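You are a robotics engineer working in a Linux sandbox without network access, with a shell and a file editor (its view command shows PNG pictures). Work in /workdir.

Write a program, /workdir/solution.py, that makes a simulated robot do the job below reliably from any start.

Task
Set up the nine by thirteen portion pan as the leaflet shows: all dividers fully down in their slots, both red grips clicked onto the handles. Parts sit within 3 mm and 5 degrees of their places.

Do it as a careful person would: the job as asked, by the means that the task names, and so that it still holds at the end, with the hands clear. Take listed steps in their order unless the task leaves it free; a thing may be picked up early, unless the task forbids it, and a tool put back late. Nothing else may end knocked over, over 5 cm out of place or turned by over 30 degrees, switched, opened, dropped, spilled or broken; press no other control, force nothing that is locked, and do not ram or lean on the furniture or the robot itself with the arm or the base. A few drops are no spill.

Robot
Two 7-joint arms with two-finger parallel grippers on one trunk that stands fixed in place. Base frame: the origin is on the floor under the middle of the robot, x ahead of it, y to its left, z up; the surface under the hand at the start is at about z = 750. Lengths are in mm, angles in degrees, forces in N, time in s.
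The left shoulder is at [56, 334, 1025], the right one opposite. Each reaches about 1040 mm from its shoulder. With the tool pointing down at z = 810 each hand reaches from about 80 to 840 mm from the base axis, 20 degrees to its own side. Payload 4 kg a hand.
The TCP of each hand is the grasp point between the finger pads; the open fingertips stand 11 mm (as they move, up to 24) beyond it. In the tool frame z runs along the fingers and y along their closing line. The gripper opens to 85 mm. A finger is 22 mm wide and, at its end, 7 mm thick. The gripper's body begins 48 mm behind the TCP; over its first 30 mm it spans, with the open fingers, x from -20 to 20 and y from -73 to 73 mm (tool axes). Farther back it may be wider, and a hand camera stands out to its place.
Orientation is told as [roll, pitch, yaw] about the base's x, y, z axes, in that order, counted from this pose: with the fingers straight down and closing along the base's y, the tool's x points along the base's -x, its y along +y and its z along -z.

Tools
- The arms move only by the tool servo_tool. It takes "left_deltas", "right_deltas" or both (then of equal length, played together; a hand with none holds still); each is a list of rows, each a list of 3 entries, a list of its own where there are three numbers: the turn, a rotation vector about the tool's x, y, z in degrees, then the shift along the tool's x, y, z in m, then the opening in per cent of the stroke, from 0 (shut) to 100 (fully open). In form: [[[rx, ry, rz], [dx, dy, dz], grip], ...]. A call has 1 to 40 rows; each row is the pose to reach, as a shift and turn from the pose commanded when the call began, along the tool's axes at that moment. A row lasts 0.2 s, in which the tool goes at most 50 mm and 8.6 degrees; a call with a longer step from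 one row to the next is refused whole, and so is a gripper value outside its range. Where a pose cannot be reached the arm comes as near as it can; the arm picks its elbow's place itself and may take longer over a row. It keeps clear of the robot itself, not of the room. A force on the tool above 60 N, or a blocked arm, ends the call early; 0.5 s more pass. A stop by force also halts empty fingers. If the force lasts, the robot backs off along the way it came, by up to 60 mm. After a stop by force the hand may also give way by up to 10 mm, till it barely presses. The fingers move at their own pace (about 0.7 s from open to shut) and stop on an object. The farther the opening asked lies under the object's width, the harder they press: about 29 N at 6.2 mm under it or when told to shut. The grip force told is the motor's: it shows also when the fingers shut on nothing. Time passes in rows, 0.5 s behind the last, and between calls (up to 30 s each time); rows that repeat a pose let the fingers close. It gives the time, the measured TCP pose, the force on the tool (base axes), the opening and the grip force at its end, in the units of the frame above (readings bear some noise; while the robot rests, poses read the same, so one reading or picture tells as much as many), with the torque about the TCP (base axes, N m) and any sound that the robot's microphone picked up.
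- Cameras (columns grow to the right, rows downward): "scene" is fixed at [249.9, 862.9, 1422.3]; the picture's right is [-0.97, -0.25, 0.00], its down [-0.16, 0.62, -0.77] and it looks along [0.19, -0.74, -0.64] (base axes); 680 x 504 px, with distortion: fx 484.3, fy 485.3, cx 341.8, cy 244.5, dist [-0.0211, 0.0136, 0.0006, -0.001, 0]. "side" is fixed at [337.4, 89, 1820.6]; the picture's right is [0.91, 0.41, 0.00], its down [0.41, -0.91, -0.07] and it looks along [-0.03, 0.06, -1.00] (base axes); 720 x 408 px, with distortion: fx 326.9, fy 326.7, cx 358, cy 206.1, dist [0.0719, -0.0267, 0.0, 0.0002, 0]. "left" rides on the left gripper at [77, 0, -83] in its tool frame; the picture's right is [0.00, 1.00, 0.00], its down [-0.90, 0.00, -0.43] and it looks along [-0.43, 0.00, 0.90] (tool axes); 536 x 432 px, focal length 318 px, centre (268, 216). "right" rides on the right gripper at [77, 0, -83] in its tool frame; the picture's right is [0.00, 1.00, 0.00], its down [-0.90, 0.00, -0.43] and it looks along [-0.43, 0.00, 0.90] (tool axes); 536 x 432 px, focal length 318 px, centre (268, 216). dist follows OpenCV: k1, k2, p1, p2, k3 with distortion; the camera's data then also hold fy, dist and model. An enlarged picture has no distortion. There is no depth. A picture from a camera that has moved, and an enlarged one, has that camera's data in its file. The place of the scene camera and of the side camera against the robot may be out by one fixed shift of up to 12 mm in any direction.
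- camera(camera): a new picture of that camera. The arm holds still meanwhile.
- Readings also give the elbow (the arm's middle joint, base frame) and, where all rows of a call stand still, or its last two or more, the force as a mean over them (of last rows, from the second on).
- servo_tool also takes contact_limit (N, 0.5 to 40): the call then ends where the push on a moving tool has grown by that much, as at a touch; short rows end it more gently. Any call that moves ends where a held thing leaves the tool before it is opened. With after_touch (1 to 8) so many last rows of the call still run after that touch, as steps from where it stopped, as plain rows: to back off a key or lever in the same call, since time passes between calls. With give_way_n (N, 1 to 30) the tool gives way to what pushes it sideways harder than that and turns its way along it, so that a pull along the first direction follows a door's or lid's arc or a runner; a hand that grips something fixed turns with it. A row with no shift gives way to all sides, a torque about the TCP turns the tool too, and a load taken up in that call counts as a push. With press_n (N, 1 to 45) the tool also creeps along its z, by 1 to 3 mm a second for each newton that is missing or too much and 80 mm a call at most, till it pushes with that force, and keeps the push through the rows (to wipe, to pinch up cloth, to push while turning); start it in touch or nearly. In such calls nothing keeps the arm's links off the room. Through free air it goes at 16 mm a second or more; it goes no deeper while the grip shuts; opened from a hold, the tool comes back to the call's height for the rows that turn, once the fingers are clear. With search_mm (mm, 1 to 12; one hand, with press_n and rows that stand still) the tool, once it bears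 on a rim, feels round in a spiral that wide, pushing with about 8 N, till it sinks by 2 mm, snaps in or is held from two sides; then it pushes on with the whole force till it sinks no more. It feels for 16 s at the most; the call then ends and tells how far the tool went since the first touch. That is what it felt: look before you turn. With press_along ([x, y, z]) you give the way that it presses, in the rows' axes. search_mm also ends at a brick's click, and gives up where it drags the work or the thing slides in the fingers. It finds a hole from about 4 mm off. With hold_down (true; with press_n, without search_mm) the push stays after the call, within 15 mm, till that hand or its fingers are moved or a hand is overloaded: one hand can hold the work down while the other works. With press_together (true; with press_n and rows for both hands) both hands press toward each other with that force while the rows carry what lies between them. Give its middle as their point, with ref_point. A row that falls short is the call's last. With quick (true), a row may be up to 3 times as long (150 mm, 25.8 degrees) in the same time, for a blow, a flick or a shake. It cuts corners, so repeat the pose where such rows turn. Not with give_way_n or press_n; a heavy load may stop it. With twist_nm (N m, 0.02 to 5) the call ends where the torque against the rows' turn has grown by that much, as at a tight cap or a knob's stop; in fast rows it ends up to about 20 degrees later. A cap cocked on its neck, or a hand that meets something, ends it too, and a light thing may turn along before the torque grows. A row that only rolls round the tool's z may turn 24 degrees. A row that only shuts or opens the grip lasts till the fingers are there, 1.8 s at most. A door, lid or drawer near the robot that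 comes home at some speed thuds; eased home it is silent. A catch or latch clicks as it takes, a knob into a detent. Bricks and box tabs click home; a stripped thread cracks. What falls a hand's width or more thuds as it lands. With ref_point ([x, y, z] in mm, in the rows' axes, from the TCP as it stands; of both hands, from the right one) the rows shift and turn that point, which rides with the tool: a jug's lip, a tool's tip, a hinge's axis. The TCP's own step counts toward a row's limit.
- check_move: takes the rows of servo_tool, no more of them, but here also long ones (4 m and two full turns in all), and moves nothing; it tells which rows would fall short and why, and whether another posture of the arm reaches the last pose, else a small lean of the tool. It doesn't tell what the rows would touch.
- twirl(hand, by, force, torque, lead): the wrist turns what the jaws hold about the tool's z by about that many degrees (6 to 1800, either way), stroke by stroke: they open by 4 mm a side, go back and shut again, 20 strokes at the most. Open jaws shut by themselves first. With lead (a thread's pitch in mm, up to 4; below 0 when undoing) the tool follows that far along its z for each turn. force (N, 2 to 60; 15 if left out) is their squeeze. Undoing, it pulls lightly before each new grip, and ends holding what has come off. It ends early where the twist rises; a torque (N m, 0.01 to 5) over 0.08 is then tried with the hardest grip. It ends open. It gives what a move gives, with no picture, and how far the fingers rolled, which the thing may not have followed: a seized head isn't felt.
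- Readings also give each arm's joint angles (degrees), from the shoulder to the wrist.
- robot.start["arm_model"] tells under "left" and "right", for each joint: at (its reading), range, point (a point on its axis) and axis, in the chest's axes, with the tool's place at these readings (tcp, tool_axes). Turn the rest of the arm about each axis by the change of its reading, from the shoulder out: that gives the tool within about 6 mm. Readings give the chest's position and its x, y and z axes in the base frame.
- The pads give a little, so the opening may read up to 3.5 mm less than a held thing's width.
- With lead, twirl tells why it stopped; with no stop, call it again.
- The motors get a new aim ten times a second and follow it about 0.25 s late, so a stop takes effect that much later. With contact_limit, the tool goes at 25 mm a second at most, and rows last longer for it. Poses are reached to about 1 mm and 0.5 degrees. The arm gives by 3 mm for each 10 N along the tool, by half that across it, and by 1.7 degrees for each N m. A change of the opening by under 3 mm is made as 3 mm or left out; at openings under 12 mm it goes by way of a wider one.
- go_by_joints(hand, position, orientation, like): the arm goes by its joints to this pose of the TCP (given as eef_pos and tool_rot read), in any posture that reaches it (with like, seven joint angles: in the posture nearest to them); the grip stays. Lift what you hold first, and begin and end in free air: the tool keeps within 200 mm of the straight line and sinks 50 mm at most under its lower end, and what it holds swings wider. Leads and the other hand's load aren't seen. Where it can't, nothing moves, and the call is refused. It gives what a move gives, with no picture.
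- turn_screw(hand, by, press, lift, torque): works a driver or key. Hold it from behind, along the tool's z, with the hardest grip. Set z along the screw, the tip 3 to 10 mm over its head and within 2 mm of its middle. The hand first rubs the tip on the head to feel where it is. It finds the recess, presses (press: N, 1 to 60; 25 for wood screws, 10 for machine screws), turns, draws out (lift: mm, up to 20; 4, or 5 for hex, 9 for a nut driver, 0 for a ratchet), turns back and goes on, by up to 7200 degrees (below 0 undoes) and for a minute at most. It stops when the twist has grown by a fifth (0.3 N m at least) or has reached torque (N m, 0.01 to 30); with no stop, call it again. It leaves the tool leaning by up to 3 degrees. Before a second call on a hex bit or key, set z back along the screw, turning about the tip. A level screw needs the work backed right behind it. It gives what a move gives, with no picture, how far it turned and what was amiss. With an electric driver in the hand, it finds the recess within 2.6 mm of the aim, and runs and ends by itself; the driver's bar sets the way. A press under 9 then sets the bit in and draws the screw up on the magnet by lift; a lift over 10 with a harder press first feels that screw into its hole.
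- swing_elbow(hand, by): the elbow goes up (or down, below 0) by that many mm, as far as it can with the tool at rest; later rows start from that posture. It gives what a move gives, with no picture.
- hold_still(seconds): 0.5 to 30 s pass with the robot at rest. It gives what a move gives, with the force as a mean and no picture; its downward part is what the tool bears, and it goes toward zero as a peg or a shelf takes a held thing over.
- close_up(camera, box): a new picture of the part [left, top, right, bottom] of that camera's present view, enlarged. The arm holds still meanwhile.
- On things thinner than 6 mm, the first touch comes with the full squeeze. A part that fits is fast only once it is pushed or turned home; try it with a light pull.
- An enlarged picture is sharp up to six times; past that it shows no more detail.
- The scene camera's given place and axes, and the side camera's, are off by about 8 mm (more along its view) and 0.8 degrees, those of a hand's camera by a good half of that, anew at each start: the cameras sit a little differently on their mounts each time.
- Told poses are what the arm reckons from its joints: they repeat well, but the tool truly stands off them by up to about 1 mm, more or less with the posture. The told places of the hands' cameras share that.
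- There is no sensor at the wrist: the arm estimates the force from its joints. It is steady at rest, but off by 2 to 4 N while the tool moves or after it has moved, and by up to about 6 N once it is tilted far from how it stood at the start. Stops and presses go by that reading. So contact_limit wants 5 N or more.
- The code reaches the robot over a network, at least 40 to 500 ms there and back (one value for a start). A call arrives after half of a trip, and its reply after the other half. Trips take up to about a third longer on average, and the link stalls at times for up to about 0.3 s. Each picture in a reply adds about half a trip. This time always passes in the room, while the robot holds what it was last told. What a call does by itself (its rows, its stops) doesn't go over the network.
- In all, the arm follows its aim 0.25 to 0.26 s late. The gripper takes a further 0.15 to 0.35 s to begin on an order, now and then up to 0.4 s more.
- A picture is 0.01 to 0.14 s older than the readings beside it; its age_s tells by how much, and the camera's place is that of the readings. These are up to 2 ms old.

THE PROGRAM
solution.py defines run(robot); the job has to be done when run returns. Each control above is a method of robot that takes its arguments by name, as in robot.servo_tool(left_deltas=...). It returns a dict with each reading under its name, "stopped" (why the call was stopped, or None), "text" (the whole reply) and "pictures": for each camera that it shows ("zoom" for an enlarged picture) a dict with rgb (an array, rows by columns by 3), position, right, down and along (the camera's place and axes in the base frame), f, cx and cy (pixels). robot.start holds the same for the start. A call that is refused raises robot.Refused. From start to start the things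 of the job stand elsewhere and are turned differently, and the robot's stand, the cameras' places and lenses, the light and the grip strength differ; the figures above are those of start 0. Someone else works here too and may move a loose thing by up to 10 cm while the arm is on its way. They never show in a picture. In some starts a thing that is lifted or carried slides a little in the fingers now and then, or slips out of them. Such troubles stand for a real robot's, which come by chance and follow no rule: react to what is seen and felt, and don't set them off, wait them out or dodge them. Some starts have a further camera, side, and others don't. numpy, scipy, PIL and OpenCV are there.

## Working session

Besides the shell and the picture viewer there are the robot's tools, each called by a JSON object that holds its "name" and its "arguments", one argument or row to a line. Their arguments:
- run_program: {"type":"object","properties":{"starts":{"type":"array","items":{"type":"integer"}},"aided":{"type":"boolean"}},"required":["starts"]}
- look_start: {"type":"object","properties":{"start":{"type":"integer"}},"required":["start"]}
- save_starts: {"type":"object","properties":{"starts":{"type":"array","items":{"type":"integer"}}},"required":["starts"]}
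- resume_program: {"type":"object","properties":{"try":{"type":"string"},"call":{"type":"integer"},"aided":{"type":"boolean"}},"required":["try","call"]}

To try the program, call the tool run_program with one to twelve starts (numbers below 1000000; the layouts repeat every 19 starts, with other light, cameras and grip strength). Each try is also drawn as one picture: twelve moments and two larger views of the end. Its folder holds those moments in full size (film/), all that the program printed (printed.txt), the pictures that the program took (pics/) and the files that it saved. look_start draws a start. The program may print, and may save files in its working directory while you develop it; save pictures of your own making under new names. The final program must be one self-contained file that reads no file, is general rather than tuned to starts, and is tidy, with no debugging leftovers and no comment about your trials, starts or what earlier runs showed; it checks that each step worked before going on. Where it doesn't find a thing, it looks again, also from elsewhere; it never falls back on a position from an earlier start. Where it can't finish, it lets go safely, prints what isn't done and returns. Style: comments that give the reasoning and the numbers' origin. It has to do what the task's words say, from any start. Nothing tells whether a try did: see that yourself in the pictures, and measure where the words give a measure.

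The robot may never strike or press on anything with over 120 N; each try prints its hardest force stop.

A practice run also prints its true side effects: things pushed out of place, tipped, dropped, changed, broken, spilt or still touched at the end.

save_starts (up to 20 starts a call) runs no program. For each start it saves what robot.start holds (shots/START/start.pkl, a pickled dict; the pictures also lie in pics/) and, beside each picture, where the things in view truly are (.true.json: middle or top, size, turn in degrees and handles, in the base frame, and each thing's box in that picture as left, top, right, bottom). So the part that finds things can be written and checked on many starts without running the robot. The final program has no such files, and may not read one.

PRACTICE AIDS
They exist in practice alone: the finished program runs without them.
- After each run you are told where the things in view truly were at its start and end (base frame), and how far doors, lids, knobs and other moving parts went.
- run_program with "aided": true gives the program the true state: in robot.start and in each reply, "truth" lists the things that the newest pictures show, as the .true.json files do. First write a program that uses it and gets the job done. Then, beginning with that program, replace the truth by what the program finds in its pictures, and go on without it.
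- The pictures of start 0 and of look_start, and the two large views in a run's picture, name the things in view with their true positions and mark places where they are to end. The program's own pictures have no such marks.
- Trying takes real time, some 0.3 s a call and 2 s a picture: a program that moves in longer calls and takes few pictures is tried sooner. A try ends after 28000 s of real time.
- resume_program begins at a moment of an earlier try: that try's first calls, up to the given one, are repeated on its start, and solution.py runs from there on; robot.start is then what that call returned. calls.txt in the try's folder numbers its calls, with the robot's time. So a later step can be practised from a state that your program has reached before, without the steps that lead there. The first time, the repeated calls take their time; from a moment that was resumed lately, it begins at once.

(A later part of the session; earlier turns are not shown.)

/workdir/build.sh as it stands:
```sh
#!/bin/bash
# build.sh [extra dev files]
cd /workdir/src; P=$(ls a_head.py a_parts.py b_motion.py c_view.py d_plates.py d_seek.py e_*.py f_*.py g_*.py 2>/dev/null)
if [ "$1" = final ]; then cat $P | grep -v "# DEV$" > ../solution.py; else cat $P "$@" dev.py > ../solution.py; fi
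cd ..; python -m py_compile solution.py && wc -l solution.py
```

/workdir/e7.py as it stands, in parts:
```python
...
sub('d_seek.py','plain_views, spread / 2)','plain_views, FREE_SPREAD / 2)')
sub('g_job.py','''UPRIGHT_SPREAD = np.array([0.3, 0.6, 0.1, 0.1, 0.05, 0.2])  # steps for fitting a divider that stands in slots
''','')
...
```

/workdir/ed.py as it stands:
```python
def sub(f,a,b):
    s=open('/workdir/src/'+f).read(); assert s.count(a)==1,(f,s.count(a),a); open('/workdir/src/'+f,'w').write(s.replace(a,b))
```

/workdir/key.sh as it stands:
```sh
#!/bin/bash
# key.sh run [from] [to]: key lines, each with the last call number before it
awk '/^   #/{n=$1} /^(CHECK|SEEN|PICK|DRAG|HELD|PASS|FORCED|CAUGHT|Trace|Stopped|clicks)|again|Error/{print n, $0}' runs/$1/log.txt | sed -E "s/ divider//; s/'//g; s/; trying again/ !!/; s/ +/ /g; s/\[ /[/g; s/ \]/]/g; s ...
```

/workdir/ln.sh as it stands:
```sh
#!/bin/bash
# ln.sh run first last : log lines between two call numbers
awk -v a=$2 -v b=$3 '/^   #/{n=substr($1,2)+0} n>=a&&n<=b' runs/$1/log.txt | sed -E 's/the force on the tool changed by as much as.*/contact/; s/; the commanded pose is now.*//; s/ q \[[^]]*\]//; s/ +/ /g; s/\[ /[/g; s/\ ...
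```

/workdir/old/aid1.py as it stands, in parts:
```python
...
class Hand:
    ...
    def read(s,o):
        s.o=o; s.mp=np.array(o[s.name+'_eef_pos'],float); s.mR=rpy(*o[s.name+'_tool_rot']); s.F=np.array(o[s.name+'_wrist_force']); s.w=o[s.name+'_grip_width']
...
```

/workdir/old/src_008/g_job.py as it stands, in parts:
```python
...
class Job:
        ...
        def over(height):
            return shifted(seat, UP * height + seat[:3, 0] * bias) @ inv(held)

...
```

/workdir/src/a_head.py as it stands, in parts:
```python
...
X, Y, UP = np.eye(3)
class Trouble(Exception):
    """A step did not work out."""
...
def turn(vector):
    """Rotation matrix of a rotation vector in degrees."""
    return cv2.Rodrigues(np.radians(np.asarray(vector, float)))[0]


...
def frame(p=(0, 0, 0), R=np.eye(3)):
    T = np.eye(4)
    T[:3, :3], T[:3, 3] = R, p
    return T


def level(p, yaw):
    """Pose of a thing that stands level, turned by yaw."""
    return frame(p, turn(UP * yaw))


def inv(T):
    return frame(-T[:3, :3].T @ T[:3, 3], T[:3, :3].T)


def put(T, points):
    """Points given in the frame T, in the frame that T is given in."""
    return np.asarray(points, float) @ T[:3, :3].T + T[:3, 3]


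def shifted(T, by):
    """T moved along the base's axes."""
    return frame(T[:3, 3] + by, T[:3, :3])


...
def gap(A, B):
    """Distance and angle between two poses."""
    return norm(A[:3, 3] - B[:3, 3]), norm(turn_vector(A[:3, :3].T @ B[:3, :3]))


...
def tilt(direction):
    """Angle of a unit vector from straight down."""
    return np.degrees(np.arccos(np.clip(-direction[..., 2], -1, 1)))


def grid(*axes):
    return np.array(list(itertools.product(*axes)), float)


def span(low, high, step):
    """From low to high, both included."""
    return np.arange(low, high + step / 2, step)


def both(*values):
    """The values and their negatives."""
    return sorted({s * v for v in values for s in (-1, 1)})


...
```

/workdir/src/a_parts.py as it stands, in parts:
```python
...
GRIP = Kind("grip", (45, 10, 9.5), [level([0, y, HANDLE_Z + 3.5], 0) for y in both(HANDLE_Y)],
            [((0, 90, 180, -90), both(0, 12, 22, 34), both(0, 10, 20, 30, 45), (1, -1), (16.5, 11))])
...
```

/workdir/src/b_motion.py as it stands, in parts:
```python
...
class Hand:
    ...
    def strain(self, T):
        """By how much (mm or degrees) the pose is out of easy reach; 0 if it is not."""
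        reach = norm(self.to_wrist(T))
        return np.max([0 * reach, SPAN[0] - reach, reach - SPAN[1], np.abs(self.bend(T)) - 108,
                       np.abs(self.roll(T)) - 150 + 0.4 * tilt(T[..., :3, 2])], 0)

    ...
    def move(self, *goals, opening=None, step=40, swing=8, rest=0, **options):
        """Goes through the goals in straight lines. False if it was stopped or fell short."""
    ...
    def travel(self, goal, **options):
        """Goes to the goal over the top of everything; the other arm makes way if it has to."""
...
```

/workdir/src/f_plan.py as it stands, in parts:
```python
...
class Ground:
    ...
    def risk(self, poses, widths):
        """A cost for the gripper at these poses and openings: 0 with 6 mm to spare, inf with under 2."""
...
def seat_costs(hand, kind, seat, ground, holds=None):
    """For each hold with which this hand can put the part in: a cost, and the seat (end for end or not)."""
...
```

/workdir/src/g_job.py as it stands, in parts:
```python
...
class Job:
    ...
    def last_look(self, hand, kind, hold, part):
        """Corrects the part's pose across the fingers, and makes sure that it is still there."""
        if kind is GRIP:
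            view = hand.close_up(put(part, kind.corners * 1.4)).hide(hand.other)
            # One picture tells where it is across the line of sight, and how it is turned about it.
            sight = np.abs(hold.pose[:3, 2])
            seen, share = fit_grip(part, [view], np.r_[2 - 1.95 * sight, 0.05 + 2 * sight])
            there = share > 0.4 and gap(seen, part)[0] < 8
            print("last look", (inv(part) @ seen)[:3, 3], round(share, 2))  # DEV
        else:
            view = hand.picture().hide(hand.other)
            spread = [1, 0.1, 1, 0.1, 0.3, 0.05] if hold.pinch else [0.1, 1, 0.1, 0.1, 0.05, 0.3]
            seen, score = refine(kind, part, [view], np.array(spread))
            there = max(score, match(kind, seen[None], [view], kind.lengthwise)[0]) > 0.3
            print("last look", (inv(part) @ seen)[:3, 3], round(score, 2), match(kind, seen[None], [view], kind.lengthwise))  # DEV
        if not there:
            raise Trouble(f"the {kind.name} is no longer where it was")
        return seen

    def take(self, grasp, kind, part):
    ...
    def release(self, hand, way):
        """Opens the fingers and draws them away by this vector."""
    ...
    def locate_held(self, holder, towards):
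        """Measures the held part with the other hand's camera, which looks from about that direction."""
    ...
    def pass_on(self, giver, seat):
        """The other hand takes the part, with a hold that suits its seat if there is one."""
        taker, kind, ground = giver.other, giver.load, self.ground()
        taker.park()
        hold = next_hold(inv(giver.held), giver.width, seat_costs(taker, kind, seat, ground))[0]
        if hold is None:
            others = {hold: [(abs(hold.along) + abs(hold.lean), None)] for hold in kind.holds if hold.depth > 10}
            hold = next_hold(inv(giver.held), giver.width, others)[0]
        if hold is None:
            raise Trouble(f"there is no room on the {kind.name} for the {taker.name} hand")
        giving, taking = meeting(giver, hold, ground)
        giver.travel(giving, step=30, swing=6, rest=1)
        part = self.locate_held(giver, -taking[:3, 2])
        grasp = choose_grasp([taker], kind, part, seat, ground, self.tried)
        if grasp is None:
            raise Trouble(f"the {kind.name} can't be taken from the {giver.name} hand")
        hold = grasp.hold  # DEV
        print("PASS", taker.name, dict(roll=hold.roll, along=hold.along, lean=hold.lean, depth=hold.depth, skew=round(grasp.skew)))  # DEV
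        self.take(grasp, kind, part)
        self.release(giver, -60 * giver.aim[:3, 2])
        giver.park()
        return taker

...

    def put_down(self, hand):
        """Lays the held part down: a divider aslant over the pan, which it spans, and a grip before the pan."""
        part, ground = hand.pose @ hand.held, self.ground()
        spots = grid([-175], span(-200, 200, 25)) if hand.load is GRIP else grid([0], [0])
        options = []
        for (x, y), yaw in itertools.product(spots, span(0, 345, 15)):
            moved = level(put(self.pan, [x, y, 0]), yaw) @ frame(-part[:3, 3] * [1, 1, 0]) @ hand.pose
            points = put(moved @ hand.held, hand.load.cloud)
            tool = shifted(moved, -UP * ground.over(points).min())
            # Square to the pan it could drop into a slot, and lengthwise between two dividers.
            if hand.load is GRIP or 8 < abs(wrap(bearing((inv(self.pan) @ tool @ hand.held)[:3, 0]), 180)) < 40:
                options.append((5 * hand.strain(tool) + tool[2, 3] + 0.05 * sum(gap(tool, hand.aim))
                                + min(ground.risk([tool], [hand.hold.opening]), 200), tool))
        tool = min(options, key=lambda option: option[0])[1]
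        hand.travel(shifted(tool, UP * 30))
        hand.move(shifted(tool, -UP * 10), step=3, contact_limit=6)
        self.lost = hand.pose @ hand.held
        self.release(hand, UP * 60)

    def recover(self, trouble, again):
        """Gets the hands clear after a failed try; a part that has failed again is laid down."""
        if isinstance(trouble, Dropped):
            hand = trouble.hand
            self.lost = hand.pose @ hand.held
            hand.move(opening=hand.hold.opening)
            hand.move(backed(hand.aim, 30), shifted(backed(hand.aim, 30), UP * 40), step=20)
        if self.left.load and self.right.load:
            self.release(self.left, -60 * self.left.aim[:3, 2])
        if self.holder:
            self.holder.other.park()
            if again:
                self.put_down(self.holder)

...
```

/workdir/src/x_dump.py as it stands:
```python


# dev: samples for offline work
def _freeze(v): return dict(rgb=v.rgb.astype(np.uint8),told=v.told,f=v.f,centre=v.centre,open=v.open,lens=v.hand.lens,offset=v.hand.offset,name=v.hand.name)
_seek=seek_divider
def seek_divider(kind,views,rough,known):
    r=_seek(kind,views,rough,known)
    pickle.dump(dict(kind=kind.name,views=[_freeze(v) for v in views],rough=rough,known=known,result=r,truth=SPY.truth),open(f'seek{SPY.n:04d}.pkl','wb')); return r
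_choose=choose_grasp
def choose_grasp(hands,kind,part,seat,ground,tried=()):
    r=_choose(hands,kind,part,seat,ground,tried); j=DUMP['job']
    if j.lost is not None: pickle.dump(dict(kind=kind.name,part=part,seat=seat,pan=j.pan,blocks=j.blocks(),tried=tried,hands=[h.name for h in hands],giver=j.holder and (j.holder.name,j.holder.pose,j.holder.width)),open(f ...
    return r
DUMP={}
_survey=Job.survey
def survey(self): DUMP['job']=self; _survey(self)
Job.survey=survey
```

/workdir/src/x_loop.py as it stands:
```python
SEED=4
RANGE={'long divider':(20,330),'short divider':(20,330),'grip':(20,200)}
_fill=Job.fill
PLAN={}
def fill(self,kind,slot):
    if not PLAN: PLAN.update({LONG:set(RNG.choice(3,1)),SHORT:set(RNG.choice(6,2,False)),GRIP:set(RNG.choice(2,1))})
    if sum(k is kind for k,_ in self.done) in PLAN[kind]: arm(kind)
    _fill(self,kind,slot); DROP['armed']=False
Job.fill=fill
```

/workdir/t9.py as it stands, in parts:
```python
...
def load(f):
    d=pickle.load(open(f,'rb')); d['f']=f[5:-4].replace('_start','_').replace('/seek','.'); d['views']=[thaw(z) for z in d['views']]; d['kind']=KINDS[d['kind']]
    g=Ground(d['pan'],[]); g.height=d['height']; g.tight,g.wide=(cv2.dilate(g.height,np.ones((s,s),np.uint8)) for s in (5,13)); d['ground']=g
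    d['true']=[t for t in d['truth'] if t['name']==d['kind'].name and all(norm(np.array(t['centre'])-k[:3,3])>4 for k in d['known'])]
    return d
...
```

{"name": "run_program", "arguments": {
  "starts": [126,127,128,129],
  "aided": true
}}

```text
start 126: the program ran to its end; ended at 1846 s after 655 calls; force stops 1, the hardest at 64 N; side effects: none; picture: runs/023_start126/film.png
truly, at the start (base frame, mm): portion pan middle [499.0, 212.0, 789.0], turned -90.0 degrees; long divider middle [451.0, 545.0, 793.0], turned 0.0 degrees; long divider middle [451.0, 505.0, 793.0], turned 0.0 degrees; long divider middle [451.0, 465.0, 793.0], turned 0.0 degrees; short divider middle [389.0, -38.0, 793.0], turned 0.0 degrees; short divider middle [389.0, -68.0, 793.0], turned 0.0 degrees; short divider middle [389.0, -98.0, 793.0], turned 0.0 degrees; short divider middle [388.0, -128.0, 793.0], turned 0.0 degrees; short divider middle [388.0, -158.0, 793.0], turned 0.0 degrees; short divider middle [388.0, -188.0, 793.0], turned 0.0 degrees; silicone grip middle [311.0, 333.0, 771.0], turned -59.0 degrees; silicone grip middle [313.0, 106.0, 771.0], turned 0.0 degrees; short divider holder middle [389.0, -113.0, 773.0], turned -90.0 degrees; long divider holder middle [451.0, 505.0, 773.0], turned -90.0 degrees; pan leaflet middle [769.0, 152.0, 883.0], turned -89.0 degrees; beech pastry board middle [449.0, 190.0, 756.0], turned -90.0 degrees
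truly, at the end (base frame, mm): portion pan middle [498.0, 213.0, 789.0], turned -91.0 degrees; long divider middle [440.0, 214.0, 789.0], turned -91.0 degrees; long divider middle [498.0, 213.0, 789.0], turned -91.0 degrees; long divider middle [555.0, 212.0, 789.0], turned -91.0 degrees; short divider middle [500.0, 330.0, 789.0], turned 179.0 degrees; short divider middle [499.0, 283.0, 789.0], turned -1.0 degrees; short divider middle [498.0, 236.0, 789.0], turned -1.0 degrees; short divider middle [497.0, 190.0, 789.0], turned -1.0 degrees; short divider middle [497.0, 142.0, 789.0], turned -1.0 degrees; short divider middle [496.0, 95.0, 789.0], turned -1.0 degrees; silicone grip middle [501.0, 413.0, 812.0], turned -91.0 degrees; silicone grip middle [495.0, 13.0, 812.0], turned 89.0 degrees; long divider holder middle [451.0, 505.0, 773.0], turned -90.0 degrees; plastic measure middle [510.0, -584.0, 753.0], turned 178.0 degrees; plastic measure middle [670.0, -692.0, 753.0], turned -5.0 degrees
a long divider slipped out of the left hand; trying again
a short divider slipped out of the left hand; trying again
the short divider is no longer where it was; trying again
the short divider is no longer where it was; trying again
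the left hand did not get to [482. 244. 843.]; trying again
a short divider slipped out of the right hand; trying again
All nine dividers are down in their slots and both grips have clicked on.

start 127: the program ran to its end; ended at 1558 s after 685 calls; force stops 0; side effects: none; picture: runs/023_start127/film.png
truly, at the start (base frame, mm): portion pan middle [645.0, 143.0, 789.0], turned -90.0 degrees; long divider middle [595.0, 476.0, 793.0], turned 0.0 degrees; long divider middle [595.0, 436.0, 793.0], turned 0.0 degrees; long divider middle [595.0, 396.0, 793.0], turned 0.0 degrees; short divider middle [537.0, -107.0, 793.0], turned 0.0 degrees; short divider middle [537.0, -137.0, 793.0], turned 0.0 degrees; short divider middle [537.0, -167.0, 793.0], turned 0.0 degrees; short divider middle [537.0, -197.0, 793.0], turned 0.0 degrees; short divider middle [537.0, -227.0, 793.0], turned 0.0 degrees; short divider middle [537.0, -257.0, 793.0], turned 0.0 degrees; silicone grip middle [472.0, 221.0, 771.0], turned 141.0 degrees; silicone grip middle [435.0, 101.0, 771.0], turned 1.0 degrees; short divider holder middle [537.0, -182.0, 773.0], turned -90.0 degrees; long divider holder middle [595.0, 436.0, 773.0], turned -90.0 degrees; beech pastry board middle [595.0, 121.0, 756.0], turned -90.0 degrees
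truly, at the end (base frame, mm): portion pan middle [647.0, 133.0, 789.0], turned -90.0 degrees; long divider middle [590.0, 134.0, 789.0], turned -90.0 degrees; long divider middle [647.0, 133.0, 789.0], turned 90.0 degrees; long divider middle [704.0, 133.0, 789.0], turned -90.0 degrees; short divider middle [648.0, 252.0, 789.0], turned 0.0 degrees; short divider middle [648.0, 204.0, 789.0], turned 0.0 degrees; short divider middle [648.0, 157.0, 789.0], turned 0.0 degrees; short divider middle [647.0, 110.0, 789.0], turned 0.0 degrees; short divider middle [647.0, 63.0, 789.0], turned 0.0 degrees; short divider middle [647.0, 15.0, 789.0], turned 0.0 degrees; silicone grip middle [648.0, 333.0, 812.0], turned 90.0 degrees; silicone grip middle [646.0, -67.0, 812.0], turned 90.0 degrees; long divider holder middle [597.0, 447.0, 773.0], turned -91.0 degrees; plastic measure middle [660.0, -584.0, 753.0], turned 178.0 degrees
a long divider slipped out of the left hand; trying again
a long divider slipped out of the left hand; trying again
a long divider slipped out of the left hand; trying again
a short divider looks raised; trying again
All nine dividers are down in their slots and both grips have clicked on.

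start 128: the program ran to its end; ended at 931 s after 463 calls; force stops 0; side effects: none; picture: runs/023_start128/film.png
truly, at the start (base frame, mm): portion pan middle [595.0, 194.0, 789.0], turned -90.0 degrees; long divider middle [543.0, 527.0, 793.0], turned 0.0 degrees; long divider middle [543.0, 487.0, 793.0], turned 0.0 degrees; long divider middle [543.0, 447.0, 793.0], turned 0.0 degrees; short divider middle [490.0, -57.0, 793.0], turned 0.0 degrees; short divider middle [490.0, -87.0, 793.0], turned 0.0 degrees; short divider middle [490.0, -117.0, 793.0], turned 0.0 degrees; short divider middle [490.0, -147.0, 793.0], turned 0.0 degrees; short divider middle [490.0, -177.0, 793.0], turned 0.0 degrees; short divider middle [491.0, -207.0, 793.0], turned 0.0 degrees; silicone grip middle [410.0, 256.0, 771.0], turned 0.0 degrees; silicone grip middle [394.0, 8.0, 771.0], turned 121.0 degrees; short divider holder middle [490.0, -132.0, 773.0], turned -90.0 degrees; long divider holder middle [543.0, 487.0, 773.0], turned -90.0 degrees; beech pastry board middle [546.0, 172.0, 756.0], turned -90.0 degrees
truly, at the end (base frame, mm): portion pan middle [597.0, 195.0, 789.0], turned -90.0 degrees; long divider middle [539.0, 195.0, 789.0], turned -90.0 degrees; long divider middle [596.0, 195.0, 789.0], turned -90.0 degrees; long divider middle [653.0, 195.0, 789.0], turned -90.0 degrees; short divider middle [596.0, 313.0, 789.0], turned 0.0 degrees; short divider middle [596.0, 266.0, 789.0], turned 0.0 degrees; short divider middle [596.0, 219.0, 789.0], turned 0.0 degrees; short divider middle [597.0, 171.0, 789.0], turned 0.0 degrees; short divider middle [597.0, 124.0, 789.0], turned 0.0 degrees; short divider middle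 [597.0, 77.0, 789.0], turned 0.0 degrees; silicone grip middle [595.0, 395.0, 812.0], turned 91.0 degrees; silicone grip middle [598.0, -5.0, 812.0], turned 90.0 degrees; long divider holder middle [543.0, 488.0, 773.0], turned -90.0 degrees; plastic measure middle [610.0, -584.0, 753.0], turned 178.0 degrees
a short divider slipped out of the left hand; trying again
All nine dividers are down in their slots and both grips have clicked on.

start 129: the program ran to its end; ended at 1082 s after 445 calls; force stops 0; side effects: none; picture: runs/023_start129/film.png
truly, at the start (base frame, mm): portion pan middle [454.0, 71.0, 789.0], turned -91.0 degrees; long divider middle [407.0, 405.0, 793.0], turned -1.0 degrees; long divider middle [407.0, 365.0, 793.0], turned -1.0 degrees; long divider middle [406.0, 325.0, 793.0], turned -1.0 degrees; short divider middle [343.0, -178.0, 793.0], turned -1.0 degrees; short divider middle [343.0, -208.0, 793.0], turned -1.0 degrees; short divider middle [343.0, -238.0, 793.0], turned -1.0 degrees; short divider middle [342.0, -268.0, 793.0], turned -1.0 degrees; short divider middle [342.0, -298.0, 793.0], turned -1.0 degrees; short divider middle [342.0, -328.0, 793.0], turned -1.0 degrees; silicone grip middle [277.0, 96.0, 771.0], turned -109.0 degrees; silicone grip middle [247.0, -60.0, 771.0], turned 60.0 degrees; pan leaflet middle [749.0, 83.0, 883.0], turned -83.0 degrees; short divider holder middle [342.0, -253.0, 773.0], turned -91.0 degrees; beech pastry board middle [403.0, 50.0, 756.0], turned -91.0 degrees; long divider holder middle [407.0, 365.0, 773.0], turned -91.0 degrees
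truly, at the end (base frame, mm): portion pan middle [455.0, 69.0, 789.0], turned -91.0 degrees; long divider middle [397.0, 70.0, 789.0], turned -91.0 degrees; long divider middle [454.0, 69.0, 789.0], turned -91.0 degrees; long divider middle [511.0, 68.0, 789.0], turned -91.0 degrees; short divider middle [456.0, 186.0, 789.0], turned -1.0 degrees; short divider middle [456.0, 139.0, 789.0], turned -1.0 degrees; short divider middle [455.0, 92.0, 789.0], turned -1.0 degrees; short divider middle [454.0, 45.0, 789.0], turned -1.0 degrees; short divider middle [454.0, -2.0, 789.0], turned -1.0 degrees; short divider middle [453.0, -49.0, 789.0], turned -1.0 degrees; silicone grip middle [457.0, 269.0, 812.0], turned -91.0 degrees; silicone grip middle [452.0, -131.0, 812.0], turned 89.0 degrees; plastic measure middle [460.0, -634.0, 753.0], turned 178.0 degrees; plastic measure middle [640.0, -610.0, 752.0], turned 10.0 degrees; long divider holder middle [407.0, 365.0, 773.0], turned -91.0 degrees; plastic measure middle [620.0, -742.0, 753.0], turned -5.0 degrees
All nine dividers are down in their slots and both grips have clicked on.
```

```bash
cd /workdir && ./key.sh 023_start126 | head -40; for s in 126 127 128 129; do grep -E "FORCED|INSPECT" runs/023_start$s/log.txt | tr '\n' ';'; echo; done; grep -n "did not get" runs/023_start126/log.txt
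```

```text
#114 a long slipped out of the left hand !!
#137 SEEN long [-49.5 334.2 29.1] x [1. -0. 0.] z [-0. 0. 1.] 0.55 err [0 1 -2] tilt 0
#137 PICK long left [452. 545.8 791.1] {roll 0 along 0 lean 0 depth 25 skew 0}
#172 FORCED raise long 2 32 -125
#193 a short slipped out of the left hand !!
#215 SEEN short [-103.9 -249.6 30.9] x [1. -0. -0.] z [-0. -0.1 -1.] 0.48 err [0 1 0] tilt 6
#215 PICK short right [389.1 -35. 792.9] {roll 180 along 12 lean 0 depth 25 skew 0}
#231 HELD [-0.7 0.3 -1.9] [-180. 0.1 0.3] 0.82 err [0 0 -1] tilt 90
#231 PASS left {roll 180 along -21 lean 5 depth 25 skew 15}
#251 HELD [-0.6 0.2 2.] [-0.7 0.1 0.] 0.79 err [0 1 0] tilt 90
#251 PASS right {roll 0 along -80 lean 25 depth 25 skew -15}
#253 the short is no longer where it was !!
#270 HELD [-0.3 -0.1 0.5] [0.3 -0. -0.1] 0.8 err [0 1 0] tilt 91
#270 PASS right {roll 0 along -80 lean 25 depth 25 skew 0}
#272 the short is no longer where it was !!
#276 the left hand did not get to [482. 244. 843.] !!
#291 HELD [0.6 -0.3 8.6] [0.1 -4.9 -0.] 0.79 err [0 0 0] tilt 90
#291 PASS right {roll 0 along 80 lean -20 depth 25 skew -15}
#312 HELD [-0.7 1.3 -3.4] [-0.5 0. -0.1] 0.55 err [1 0 -3] tilt 1
#312 PASS left {roll 0 along -36 lean 0 depth 25 skew 0}
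#501 a short slipped out of the right hand !!
#522 SEEN short [-52.1 -247.5 19.1] x [-1. 0.1 -0.1] z [0.1 1. -0.] 0.81 err [0 0 -1] tilt 90
#525 PICK short right [439.6 -33.9 781.1] {roll -90 along 0 lean -12 depth 11 skew 0}
#541 HELD [-0.9 0.9 -1.4] [-1.7 -0.4 -0.5] 0.6 err [0 -1 -1] tilt 29
#541 PASS left {roll 0 along -36 lean 0 depth 25 skew 0}
#582 FORCED raise short 3 42 -80
#603 SEEN grip [-182.7 -110.4 7.7] x [0. 1. -0.] z [-0. 0. 1.] 0.89 err [-1 0 -1] tilt 0
#603 PICK grip left [312.2 106.1 769.7] {roll 0 along 0 lean 0 depth 16.5 skew 0}
#615 clicks 1 -2.530800410829329
#622 CHECK [0.8 -0.1 -2.4] [0. 0. 0.4] 0.8 err [-1 0 -2] tilt 0
#634 SEEN grip [-189.3 116.9 7.8] x [0.9 0.5 -0.] z [0. 0. 1.] 0.83 err [-1 0 -1] tilt 0
#634 PICK grip left [310.2 333.2 769.8] {roll 0 along 0 lean -10 depth 16.5 skew 0}
#647 clicks 1 -2.0364999005803384
#654 CHECK [0.3 -0. -1.6] [2.5 -0.2 -0.] 0.9 err [0 -1 -2] tilt 0
FORCED raise long divider 2 32 -125;INSPECT long divider [0.  1.5 1.5];FORCED raise short divider 3 42 -80;INSPECT short divider [4.5 0.  0.  0.  0.  0. ];
FORCED raise long divider 0 40 125;INSPECT long divider [0. 0. 0.];FORCED raise short divider 4 23 -80;INSPECT short divider [ 0.   0.   0.   0.  13.5  0. ];INSPECT short divider [0. 0. 0. 0. 0. 0.];
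FORCED raise long divider 1 24 -125;INSPECT long divider [0. 0. 0.];FORCED raise short divider 2 33 -80;INSPECT short divider [0.  1.5 0.  0.  0.  0. ];
FORCED raise long divider 0 40 125;INSPECT long divider [0. 0. 0.];FORCED raise short divider 3 31 -80;INSPECT short divider [4.5 0.  0.  0.  0.  0. ];
355:the left hand did not get to [482. 244. 843.]; trying again
```

```bash
cd /workdir && ./ln.sh 023_start126 247 280 230; python rp.py 3 536 023_start126:251,253,272
```

```text
 #247 camera right 
 #248 672s r [402.7 217.5 1176.6] [14 22 -115] F [0 0 1] w 85.2 
 #249 camera right 
 #250 676s r [387.2 103. 1117.1] [44 18 -46] F [0 0 1] w 85.2 
 #251 camera right 
HELD [-0.6 0.2 2. ] [-0.7 0.1 0. ] 0.79 err [0 1 0] tilt 90
PASS right {'roll': 0, 'along': -80, 'lean': 25, 'depth': 25, 'skew': -15}
 #252 714s r [367.5 159.3 948.6] [-76 7 155] F [0 0 1] w 22.0 
 #253 camera right 
last look [-0.1 -0.4 0. ] 0.24 [0.3]
the short divider is no longer where it was; trying again
 #254 721s r [420.4 -601.1 1060.3] [0 0 -180] F [-1 0 -1] w 22.0 
 #255 743s r go [420.8 -600.7 1060.6] [0 0 180] F [-1 0 1] w 22.0 
 #256 747s l [451.6 449.9 1060.2] [0 0 180] F [1 0 -3] w 2.0 
 #257 754s r [432.9 182.4 1033.9] [0 26 -180] F [0 -1 2] w 84.8 
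 #258 camera right 
pan moved [0.3 0.2] 0.02
 #259 761s r [420.6 -601.6 1060.3] [0 0 -180] F [-2 0 0] w 84.8 
 #260 check l ['every row is in reach']
 #261 766s l [475.9 289.2 925.1] [89 0 -176] F [-3 2 -2] w 2.0 
 #262 772s r [344.4 99.8 1082.9] [-55 9 137] F [0 -2 0] w 84.8 
 #263 camera right 
 #264 778s r [420.5 -602. 1059.7] [0 0 180] F [-1 0 0] w 84.8 
 #265 785s r [483.4 62.7 1113.1] [-44 25 -166] F [1 1 -1] w 84.8 
 #266 camera right 
 #267 789s r [403.9 217. 1177.7] [14 22 -116] F [0 -1 0] w 84.8 
 #268 camera right 
 #269 793s r [388.2 101.7 1118.7] [44 18 -47] F [0 1 0] w 84.8 
 #270 camera right 
HELD [-0.3 -0.1 0.5] [0.3 -0. -0.1] 0.8 err [0 1 0] tilt 91
PASS right {'roll': 0, 'along': -80, 'lean': 25, 'depth': 25, 'skew': 0}
 #271 831s r [368.2 157.6 925. ] [-90 0 154] F [0 0 -1] w 16.0 
 #272 camera right 
last look [0. -0.2 -0. ] 0.12 [0.2]
the short divider is no longer where it was; trying again
 #273 834s r [374.7 89.2 986.4] [-82 1 156] F [0 0 -1] w 16.0 
 #274 842s r go [420.5 -602.3 1059.7] [0 0 -180] F [0 0 0] w 16.0 
 #275 844s l [481.7 238.4 866.9] [85 1 169] F [-8 -1 52] w 2.0 
 #276 846s l [478.5 246.4 873.8] [90 2 167] F [-2 2 4] w 2.0 ['stops so far: 1, the hardest at 64 N', 'stopped in row 4 (left hand): the force on the tool passed its limit at 64 N (the readings are from after the stop)
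the left hand did not get to [482. 244. 843.]; trying again
 #277 850s l [450.7 450.9 1057.4] [0 0 -180] F [-2 1 -2] w 2.0 ['stops so far: 1, the hardest at 64 N']
 #278 857s r [431.3 182.5 1034.7] [0 25 180] F [0 -1 0] w 85.2 ['stops so far: 1, the hardest at 64 N']
 #279 camera right 
pan moved [0.3 -0.2] -0.06
 #280 865s r [422.1 -601.6 1060.5] [0 0 -180] F [-1 -1 0] w 85.2 ['stops so far: 1, the hardest at 64 N']
```

View /workdir/v/a.png

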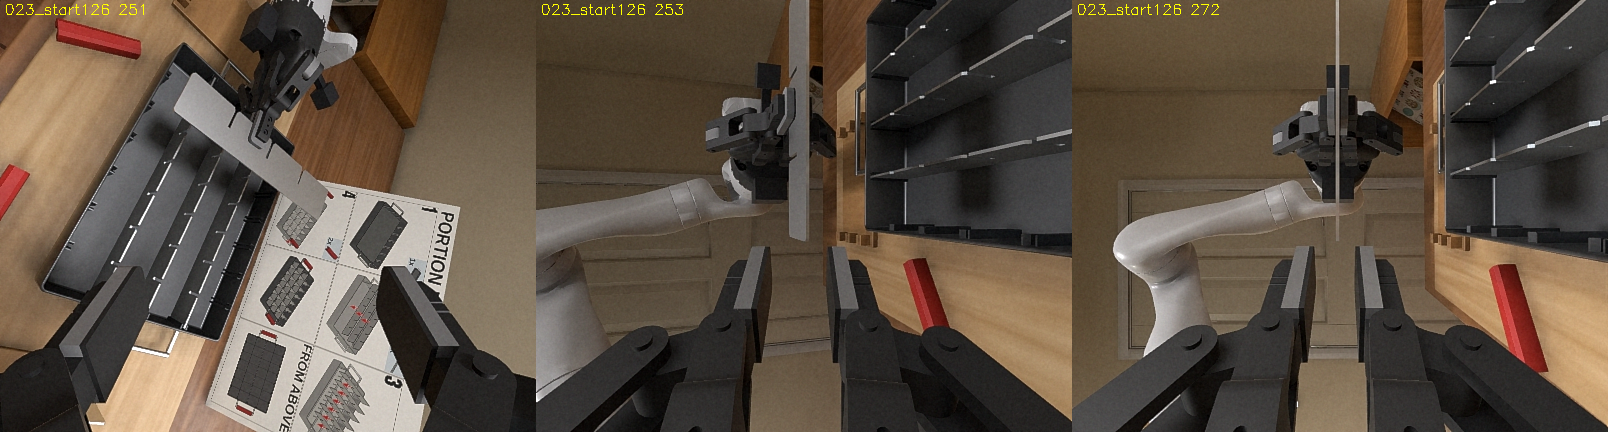

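```bash
cd /workdir && python - <<'EOF'
from ed import sub
sub('g_job.py', """        if not there:
            raise Trouble(f"the {kind.name} is no longer where it was")
        return seen
""", """        # In the other hand it is felt to be there, while much of it may be out of sight.
        if not (there or hand.other.load):
            raise Trouble(f"the {kind.name} is no longer where it was")
        return seen if there else part
""")
sub('g_job.py', """        part = self.locate_held(giver, -taking[:3, 2])
""", """        part = self.locate_held(giver, -taking[:3, 2])
        if seat_costs(giver, kind, seat, ground, [giver.hold]):
            return giver  # seen in the open, it is the right way up after all
""")
s=open('src/g_job.py').read()
a=s.index("    def put_down(self"); b=s.index("    def recover(self")
s=s[:a]+'''    def put_down(self, hand):
        """Lays the held part down: a divider aslant over the pan, which it spans, and a grip before the pan."""
        ground, options = self.ground(), []
        side = min((frame(R=turn(X * roll)) for roll in (0, 90, 180, 270)),
                   key=lambda side: tilt((side @ inv(hand.held))[:3, 2]))
        # Square to the pan a divider could drop into a slot, and lengthwise between two others.
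        for x, y, yaw in (grid([-175], span(-200, 200, 25), span(0, 345, 15)) if hand.load is GRIP
                          else grid([0], [0], both(15, 30, 150, 165))):
            part = self.pan @ level([x, y, 0], yaw) @ side
            tool = shifted(part, -UP * ground.over(put(part, hand.load.cloud)).min()) @ inv(hand.held)
            options.append((5 * hand.strain(tool) + tool[2, 3] + 0.05 * sum(gap(tool, hand.aim))
                            + min(ground.risk([tool], [hand.hold.opening]), 200), tool))
        tool = min(options, key=lambda option: option[0])[1]
        hand.travel(shifted(tool, UP * 30))
        hand.move(shifted(tool, -UP * 10), step=3, contact_limit=6)
        self.lost = hand.pose @ hand.held
        self.release(hand, UP * 60)

'''+s[b:]
open('src/g_job.py','w').write(s)
EOF
sed -i 's/^SEED=4/SEED=5/' src/x_loop.py; ./build.sh x_dump.py x_force.py x_loop.py
```

```text
2288 solution.py
```

{"name": "run_program", "arguments": {
  "starts": [130,131,132,133,134,135],
  "aided": true
}}

```text
start 130: the program ran to its end; ended at 1245 s after 581 calls; force stops 0; side effects: none; picture: runs/024_start130/film.png
truly, at the start (base frame, mm): portion pan middle [645.0, -20.0, 789.0], turned -89.0 degrees; long divider middle [592.0, 313.0, 793.0], turned 1.0 degrees; long divider middle [592.0, 273.0, 793.0], turned 1.0 degrees; long divider middle [593.0, 233.0, 793.0], turned 1.0 degrees; short divider middle [540.0, -271.0, 793.0], turned 1.0 degrees; short divider middle [540.0, -301.0, 793.0], turned 1.0 degrees; short divider middle [541.0, -331.0, 793.0], turned 1.0 degrees; short divider middle [541.0, -361.0, 793.0], turned 1.0 degrees; short divider middle [541.0, -391.0, 793.0], turned 1.0 degrees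; short divider middle [542.0, -421.0, 793.0], turned 1.0 degrees; silicone grip middle [455.0, 75.0, 771.0], turned -123.0 degrees; silicone grip middle [437.0, -85.0, 771.0], turned 152.0 degrees; short divider holder middle [541.0, -346.0, 773.0], turned -89.0 degrees; long divider holder middle [592.0, 273.0, 773.0], turned -89.0 degrees; beech pastry board middle [596.0, -42.0, 756.0], turned -89.0 degrees; pan leaflet middle [924.0, 110.0, 883.0], turned -86.0 degrees
truly, at the end (base frame, mm): portion pan middle [647.0, -20.0, 789.0], turned -89.0 degrees; long divider middle [590.0, -21.0, 789.0], turned -89.0 degrees; long divider middle [647.0, -20.0, 789.0], turned -89.0 degrees; long divider middle [704.0, -19.0, 789.0], turned -89.0 degrees; short divider middle [646.0, 98.0, 789.0], turned 1.0 degrees; short divider middle [646.0, 51.0, 789.0], turned 1.0 degrees; short divider middle [647.0, 4.0, 789.0], turned 1.0 degrees; short divider middle [647.0, -43.0, 789.0], turned 1.0 degrees; short divider middle [648.0, -91.0, 789.0], turned 1.0 degrees; short divider middle [648.0, -137.0, 789.0], turned 1.0 degrees; silicone grip middle [645.0, 180.0, 812.0], turned -89.0 degrees; silicone grip middle [649.0, -220.0, 812.0], turned 91.0 degrees; short divider holder middle [541.0, -346.0, 773.0], turned -89.0 degrees; plastic measure middle [660.0, -684.0, 753.0], turned 178.0 degrees
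a long divider slipped out of the left hand; trying again
a long divider slipped out of the left hand; trying again
a long divider slipped out of the left hand; trying again
a short divider slipped out of the right hand; trying again
a short divider slipped out of the right hand; trying again
a grip slipped out of the left hand; trying again
All nine dividers are down in their slots and both grips have clicked on.

start 131: the program ran to its end; ended at 2976 s after 1192 calls; force stops 0; side effects: none; picture: runs/024_start131/film.png
truly, at the start (base frame, mm): portion pan middle [595.0, 93.0, 789.0], turned -90.0 degrees; long divider middle [545.0, 426.0, 793.0], turned 0.0 degrees; long divider middle [545.0, 386.0, 793.0], turned 0.0 degrees; long divider middle [545.0, 346.0, 793.0], turned 0.0 degrees; short divider middle [487.0, -157.0, 793.0], turned 0.0 degrees; short divider middle [487.0, -187.0, 793.0], turned 0.0 degrees; short divider middle [487.0, -217.0, 793.0], turned 0.0 degrees; short divider middle [487.0, -247.0, 793.0], turned 0.0 degrees; short divider middle [487.0, -277.0, 793.0], turned 0.0 degrees; short divider middle [487.0, -307.0, 793.0], turned 0.0 degrees; silicone grip middle [409.0, 116.0, 771.0], turned -90.0 degrees; silicone grip middle [407.0, -64.0, 771.0], turned -37.0 degrees; short divider holder middle [487.0, -232.0, 773.0], turned -90.0 degrees; beech pastry board middle [545.0, 71.0, 756.0], turned -90.0 degrees; long divider holder middle [545.0, 386.0, 773.0], turned -90.0 degrees
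truly, at the end (base frame, mm): portion pan middle [598.0, 95.0, 789.0], turned -89.0 degrees; long divider middle [541.0, 94.0, 789.0], turned -89.0 degrees; long divider middle [598.0, 95.0, 789.0], turned -89.0 degrees; long divider middle [656.0, 96.0, 789.0], turned -89.0 degrees; short divider middle [597.0, 213.0, 789.0], turned 1.0 degrees; short divider middle [598.0, 166.0, 789.0], turned 1.0 degrees; short divider middle [599.0, 119.0, 789.0], turned 1.0 degrees; short divider middle [599.0, 72.0, 789.0], turned 1.0 degrees; short divider middle [393.0, -114.0, 763.0], turned 0.0 degrees; short divider middle [487.0, -303.0, 793.0], turned 0.0 degrees; silicone grip middle [409.0, 116.0, 771.0], turned -90.0 degrees; silicone grip middle [398.0, -53.0, 771.0], turned -51.0 degrees; long divider holder middle [545.0, 386.0, 773.0], turned -90.0 degrees; plastic measure middle [610.0, -634.0, 753.0], turned 178.0 degrees
 long divider slipped out of the left hand; trying again
a short divider slipped out of the right hand; trying again
a short divider slipped out of the right hand; trying again
the short divider can't be got into the open; trying again
the short divider can't be got into the open; trying again
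the short divider can't be got into the open; trying again
the short divider can't be got into the open; trying again
the short divider can't be taken where it lies; trying again
the short divider can't be taken where it lies; trying again
the short divider can't be taken where it lies; trying again
the short divider can't be taken where it lies; trying again
the short divider can't be taken where it lies; trying again
the short divider can't be taken where it lies; trying again
Stopped, as the short divider can't be taken where it lies. Not in place: 0 x long divider, 2 x short divider, 2 x grip.

start 132: the program ran to its end; ended at 1851 s after 765 calls; force stops 0; side effects: none; picture: runs/024_start132/film.png
truly, at the start (base frame, mm): portion pan middle [507.0, 190.0, 789.0], turned -90.0 degrees; long divider middle [457.0, 523.0, 793.0], turned 0.0 degrees; long divider middle [457.0, 483.0, 793.0], turned 0.0 degrees; long divider middle [457.0, 443.0, 793.0], turned 0.0 degrees; short divider middle [399.0, -60.0, 793.0], turned 0.0 degrees; short divider middle [399.0, -90.0, 793.0], turned 0.0 degrees; short divider middle [399.0, -120.0, 793.0], turned 0.0 degrees; short divider middle [399.0, -150.0, 793.0], turned 0.0 degrees; short divider middle [399.0, -180.0, 793.0], turned 0.0 degrees; short divider middle [399.0, -210.0, 793.0], turned 0.0 degrees; silicone grip middle [306.0, 273.0, 771.0], turned 127.0 degrees; silicone grip middle [314.0, 134.0, 771.0], turned -29.0 degrees; beech pastry board middle [457.0, 168.0, 756.0], turned -90.0 degrees; long divider holder middle [457.0, 483.0, 773.0], turned -90.0 degrees; short divider holder middle [399.0, -135.0, 773.0], turned -90.0 degrees; pan leaflet middle [770.0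, 132.0, 883.0], turned -92.0 degrees
truly, at the end (base frame, mm): portion pan middle [507.0, 190.0, 789.0], turned -90.0 degrees; long divider middle [450.0, 190.0, 789.0], turned -90.0 degrees; long divider middle [507.0, 190.0, 789.0], turned -90.0 degrees; long divider middle [565.0, 190.0, 789.0], turned -90.0 degrees; short divider middle [507.0, 308.0, 789.0], turned 0.0 degrees; short divider middle [508.0, 261.0, 789.0], turned 0.0 degrees; short divider middle [508.0, 213.0, 789.0], turned 0.0 degrees; short divider middle [508.0, 166.0, 789.0], turned 0.0 degrees; short divider middle [507.0, 119.0, 789.0], turned 0.0 degrees; short divider middle [508.0, 72.0, 789.0], turned 0.0 degrees; silicone grip middle [507.0, 390.0, 812.0], turned 91.0 degrees; silicone grip middle [508.0, -10.0, 812.0], turned -90.0 degrees; long divider holder middle [457.0, 485.0, 773.0], turned -90.0 degrees; plastic measure middle [510.0, -534.0, 753.0], turned 178.0 degrees; plastic measure middle [670.0, -642.0, 753.0], turned -5.0 degrees
a long divider slipped out of the left hand; trying again
a short divider slipped out of the left hand; trying again
a short divider slipped out of the right hand; trying again
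a grip slipped out of the left hand; trying again
the fingers missed the grip; trying again
All nine dividers are down in their slots and both grips have clicked on.

start 133: the program ran to its end; ended at 2109 s after 754 calls; force stops 0; side effects: none; picture: runs/024_start133/film.png
truly, at the start (base frame, mm): portion pan middle [448.0, 162.0, 789.0], turned -89.0 degrees; long divider middle [392.0, 494.0, 793.0], turned 1.0 degrees; long divider middle [393.0, 454.0, 793.0], turned 1.0 degrees; long divider middle [394.0, 414.0, 793.0], turned 1.0 degrees; short divider middle [345.0, -90.0, 793.0], turned 1.0 degrees; short divider middle [345.0, -120.0, 793.0], turned 1.0 degrees; short divider middle [346.0, -150.0, 793.0], turned 1.0 degrees; short divider middle [346.0, -180.0, 793.0], turned 1.0 degrees; short divider middle [347.0, -210.0, 793.0], turned 1.0 degrees; short divider middle [347.0, -240.0, 793.0], turned 1.0 degrees; silicone grip middle [260.0, 293.0, 771.0], turned -131.0 degrees; silicone grip middle [250.0, 74.0, 771.0], turned -130.0 degrees; long divider holder middle [393.0, 454.0, 773.0], turned -89.0 degrees; beech pastry board middle [399.0, 139.0, 756.0], turned -89.0 degrees; pan leaflet middle [741.0, 198.0, 883.0], turned -99.0 degrees; short divider holder middle [346.0, -165.0, 773.0], turned -89.0 degrees
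truly, at the end (base frame, mm): portion pan middle [448.0, 162.0, 789.0], turned -89.0 degrees; long divider middle [392.0, 161.0, 789.0], turned -89.0 degrees; long divider middle [449.0, 162.0, 789.0], turned -89.0 degrees; long divider middle [506.0, 163.0, 789.0], turned 91.0 degrees; short divider middle [447.0, 279.0, 789.0], turned 1.0 degrees; short divider middle [447.0, 232.0, 789.0], turned 1.0 degrees; short divider middle [448.0, 185.0, 789.0], turned 1.0 degrees; short divider middle [449.0, 138.0, 789.0], turned 1.0 degrees; short divider middle [450.0, 92.0, 789.0], turned 1.0 degrees; short divider middle [451.0, 43.0, 789.0], turned 1.0 degrees; silicone grip middle [445.0, 362.0, 812.0], turned -89.0 degrees; silicone grip middle [452.0, -38.0, 812.0], turned -89.0 degrees; plastic measure middle [460.0, -584.0, 753.0], turned 178.0 degrees; long divider holder middle [393.0, 454.0, 773.0], turned -89.0 degrees; plastic measure middle [620.0, -692.0, 753.0], turned -5.0 degrees
a long divider slipped out of the left hand; trying again
the fingers missed the long divider; trying again
a long divider slipped out of the left hand; trying again
a short divider slipped out of the left hand; trying again
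a short divider slipped out of the right hand; trying again
a short divider slipped out of the right hand; trying again
a grip slipped out of the left hand; trying again
All nine dividers are down in their slots and both grips have clicked on.

start 134: the program ran to its end; ended at 1388 s after 659 calls; force stops 0; side effects: none; picture: runs/024_start134/film.png
truly, at the start (base frame, mm): portion pan middle [604.0, 19.0, 789.0], turned -90.0 degrees; long divider middle [554.0, 352.0, 793.0], turned 0.0 degrees; long divider middle [554.0, 312.0, 793.0], turned 0.0 degrees; long divider middle [554.0, 272.0, 793.0], turned 0.0 degrees; short divider middle [496.0, -231.0, 793.0], turned 0.0 degrees; short divider middle [496.0, -261.0, 793.0], turned 0.0 degrees; short divider middle [496.0, -291.0, 793.0], turned 0.0 degrees; short divider middle [496.0, -321.0, 793.0], turned 0.0 degrees; short divider middle [496.0, -351.0, 793.0], turned 0.0 degrees; short divider middle [496.0, -381.0, 793.0], turned 0.0 degrees; silicone grip middle [386.0, 35.0, 771.0], turned 167.0 degrees; silicone grip middle [419.0, -88.0, 771.0], turned 0.0 degrees; short divider holder middle [496.0, -306.0, 773.0], turned -90.0 degrees; long divider holder middle [554.0, 312.0, 773.0], turned -90.0 degrees; beech pastry board middle [554.0, -3.0, 756.0], turned -90.0 degrees; pan leaflet middle [874.0, -46.0, 883.0], turned -92.0 degrees
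truly, at the end (base frame, mm): portion pan middle [605.0, 19.0, 789.0], turned -90.0 degrees; long divider middle [548.0, 19.0, 789.0], turned -90.0 degrees; long divider middle [605.0, 19.0, 789.0], turned -90.0 degrees; long divider middle [662.0, 18.0, 789.0], turned -90.0 degrees; short divider middle [606.0, 136.0, 789.0], turned 0.0 degrees; short divider middle [606.0, 89.0, 789.0], turned 0.0 degrees; short divider middle [605.0, 43.0, 789.0], turned 0.0 degrees; short divider middle [606.0, -5.0, 789.0], turned 0.0 degrees; short divider middle [605.0, -53.0, 789.0], turned 0.0 degrees; short divider middle [605.0, -99.0, 789.0], turned 0.0 degrees; silicone grip middle [606.0, 219.0, 812.0], turned 90.0 degrees; silicone grip middle [604.0, -181.0, 812.0], turned -90.0 degrees; plastic measure middle [610.0, -684.0, 753.0], turned 178.0 degrees; short divider holder middle [496.0, -307.0, 773.0], turned -90.0 degrees; long divider holder middle [555.0, 312.0, 773.0], turned -90.0 degrees
a long divider slipped out of the left hand; trying again
a short divider slipped out of the right hand; trying again
a short divider slipped out of the right hand; trying again
a short divider looks raised; trying again
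a short divider looks raised; trying again
a short divider looks raised; trying again
a grip slipped out of the right hand; trying again
the fingers missed the grip; trying again
All nine dividers are down in their slots and both grips have clicked on.

start 135: the program ran to its end; ended at 1852 s after 719 calls; force stops 0; side effects: none; picture: runs/024_start135/film.png
truly, at the start (base frame, mm): portion pan middle [492.0, 10.0, 789.0], turned -90.0 degrees; long divider middle [443.0, 343.0, 793.0], turned 0.0 degrees; long divider middle [443.0, 303.0, 793.0], turned 0.0 degrees; long divider middle [443.0, 263.0, 793.0], turned 0.0 degrees; short divider middle [384.0, -240.0, 793.0], turned 0.0 degrees; short divider middle [383.0, -270.0, 793.0], turned 0.0 degrees; short divider middle [383.0, -300.0, 793.0], turned 0.0 degrees; short divider middle [383.0, -330.0, 793.0], turned 0.0 degrees; short divider middle [383.0, -360.0, 793.0], turned 0.0 degrees; short divider middle [383.0, -390.0, 793.0], turned 0.0 degrees; silicone grip middle [288.0, 75.0, 771.0], turned 24.0 degrees; silicone grip middle [295.0, -31.0, 771.0], turned -100.0 degrees; short divider holder middle [383.0, -315.0, 773.0], turned -90.0 degrees; beech pastry board middle [442.0, -12.0, 756.0], turned -90.0 degrees; pan leaflet middle [747.0, -22.0, 883.0], turned -90.0 degrees; long divider holder middle [443.0, 303.0, 773.0], turned -90.0 degrees
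truly, at the end (base frame, mm): portion pan middle [493.0, 10.0, 789.0], turned -90.0 degrees; long divider middle [436.0, 10.0, 789.0], turned -90.0 degrees; long divider middle [493.0, 10.0, 789.0], turned -90.0 degrees; long divider middle [550.0, 10.0, 789.0], turned -90.0 degrees; short divider middle [493.0, 128.0, 789.0], turned 0.0 degrees; short divider middle [493.0, 81.0, 789.0], turned 0.0 degrees; short divider middle [493.0, 33.0, 789.0], turned 0.0 degrees; short divider middle [492.0, -13.0, 789.0], turned 0.0 degrees; short divider middle [493.0, -60.0, 789.0], turned 0.0 degrees; short divider middle [493.0, -108.0, 789.0], turned 0.0 degrees; silicone grip middle [493.0, 210.0, 812.0], turned 90.0 degrees; silicone grip middle [493.0, -190.0, 812.0], turned -90.0 degrees; plastic measure middle [510.0, -734.0, 753.0], turned 178.0 degrees; short divider holder middle [383.0, -309.0, 773.0], turned -89.0 degrees; plastic measure middle [690.0, -710.0, 752.0], turned 10.0 degrees; long divider holder middle [442.0, 302.0, 773.0], turned -90.0 degrees
a long divider slipped out of the left hand; trying again
a long divider slipped out of the left hand; trying again
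a short divider slipped out of the right hand; trying again
a short divider slipped out of the right hand; trying again
a short divider slipped out of the right hand; trying again
a short divider slipped out of the right hand; trying again
a grip slipped out of the right hand; trying again
the fingers met something on their way to the grip; trying again
All nine dividers are down in their slots and both grips have clicked on.
```

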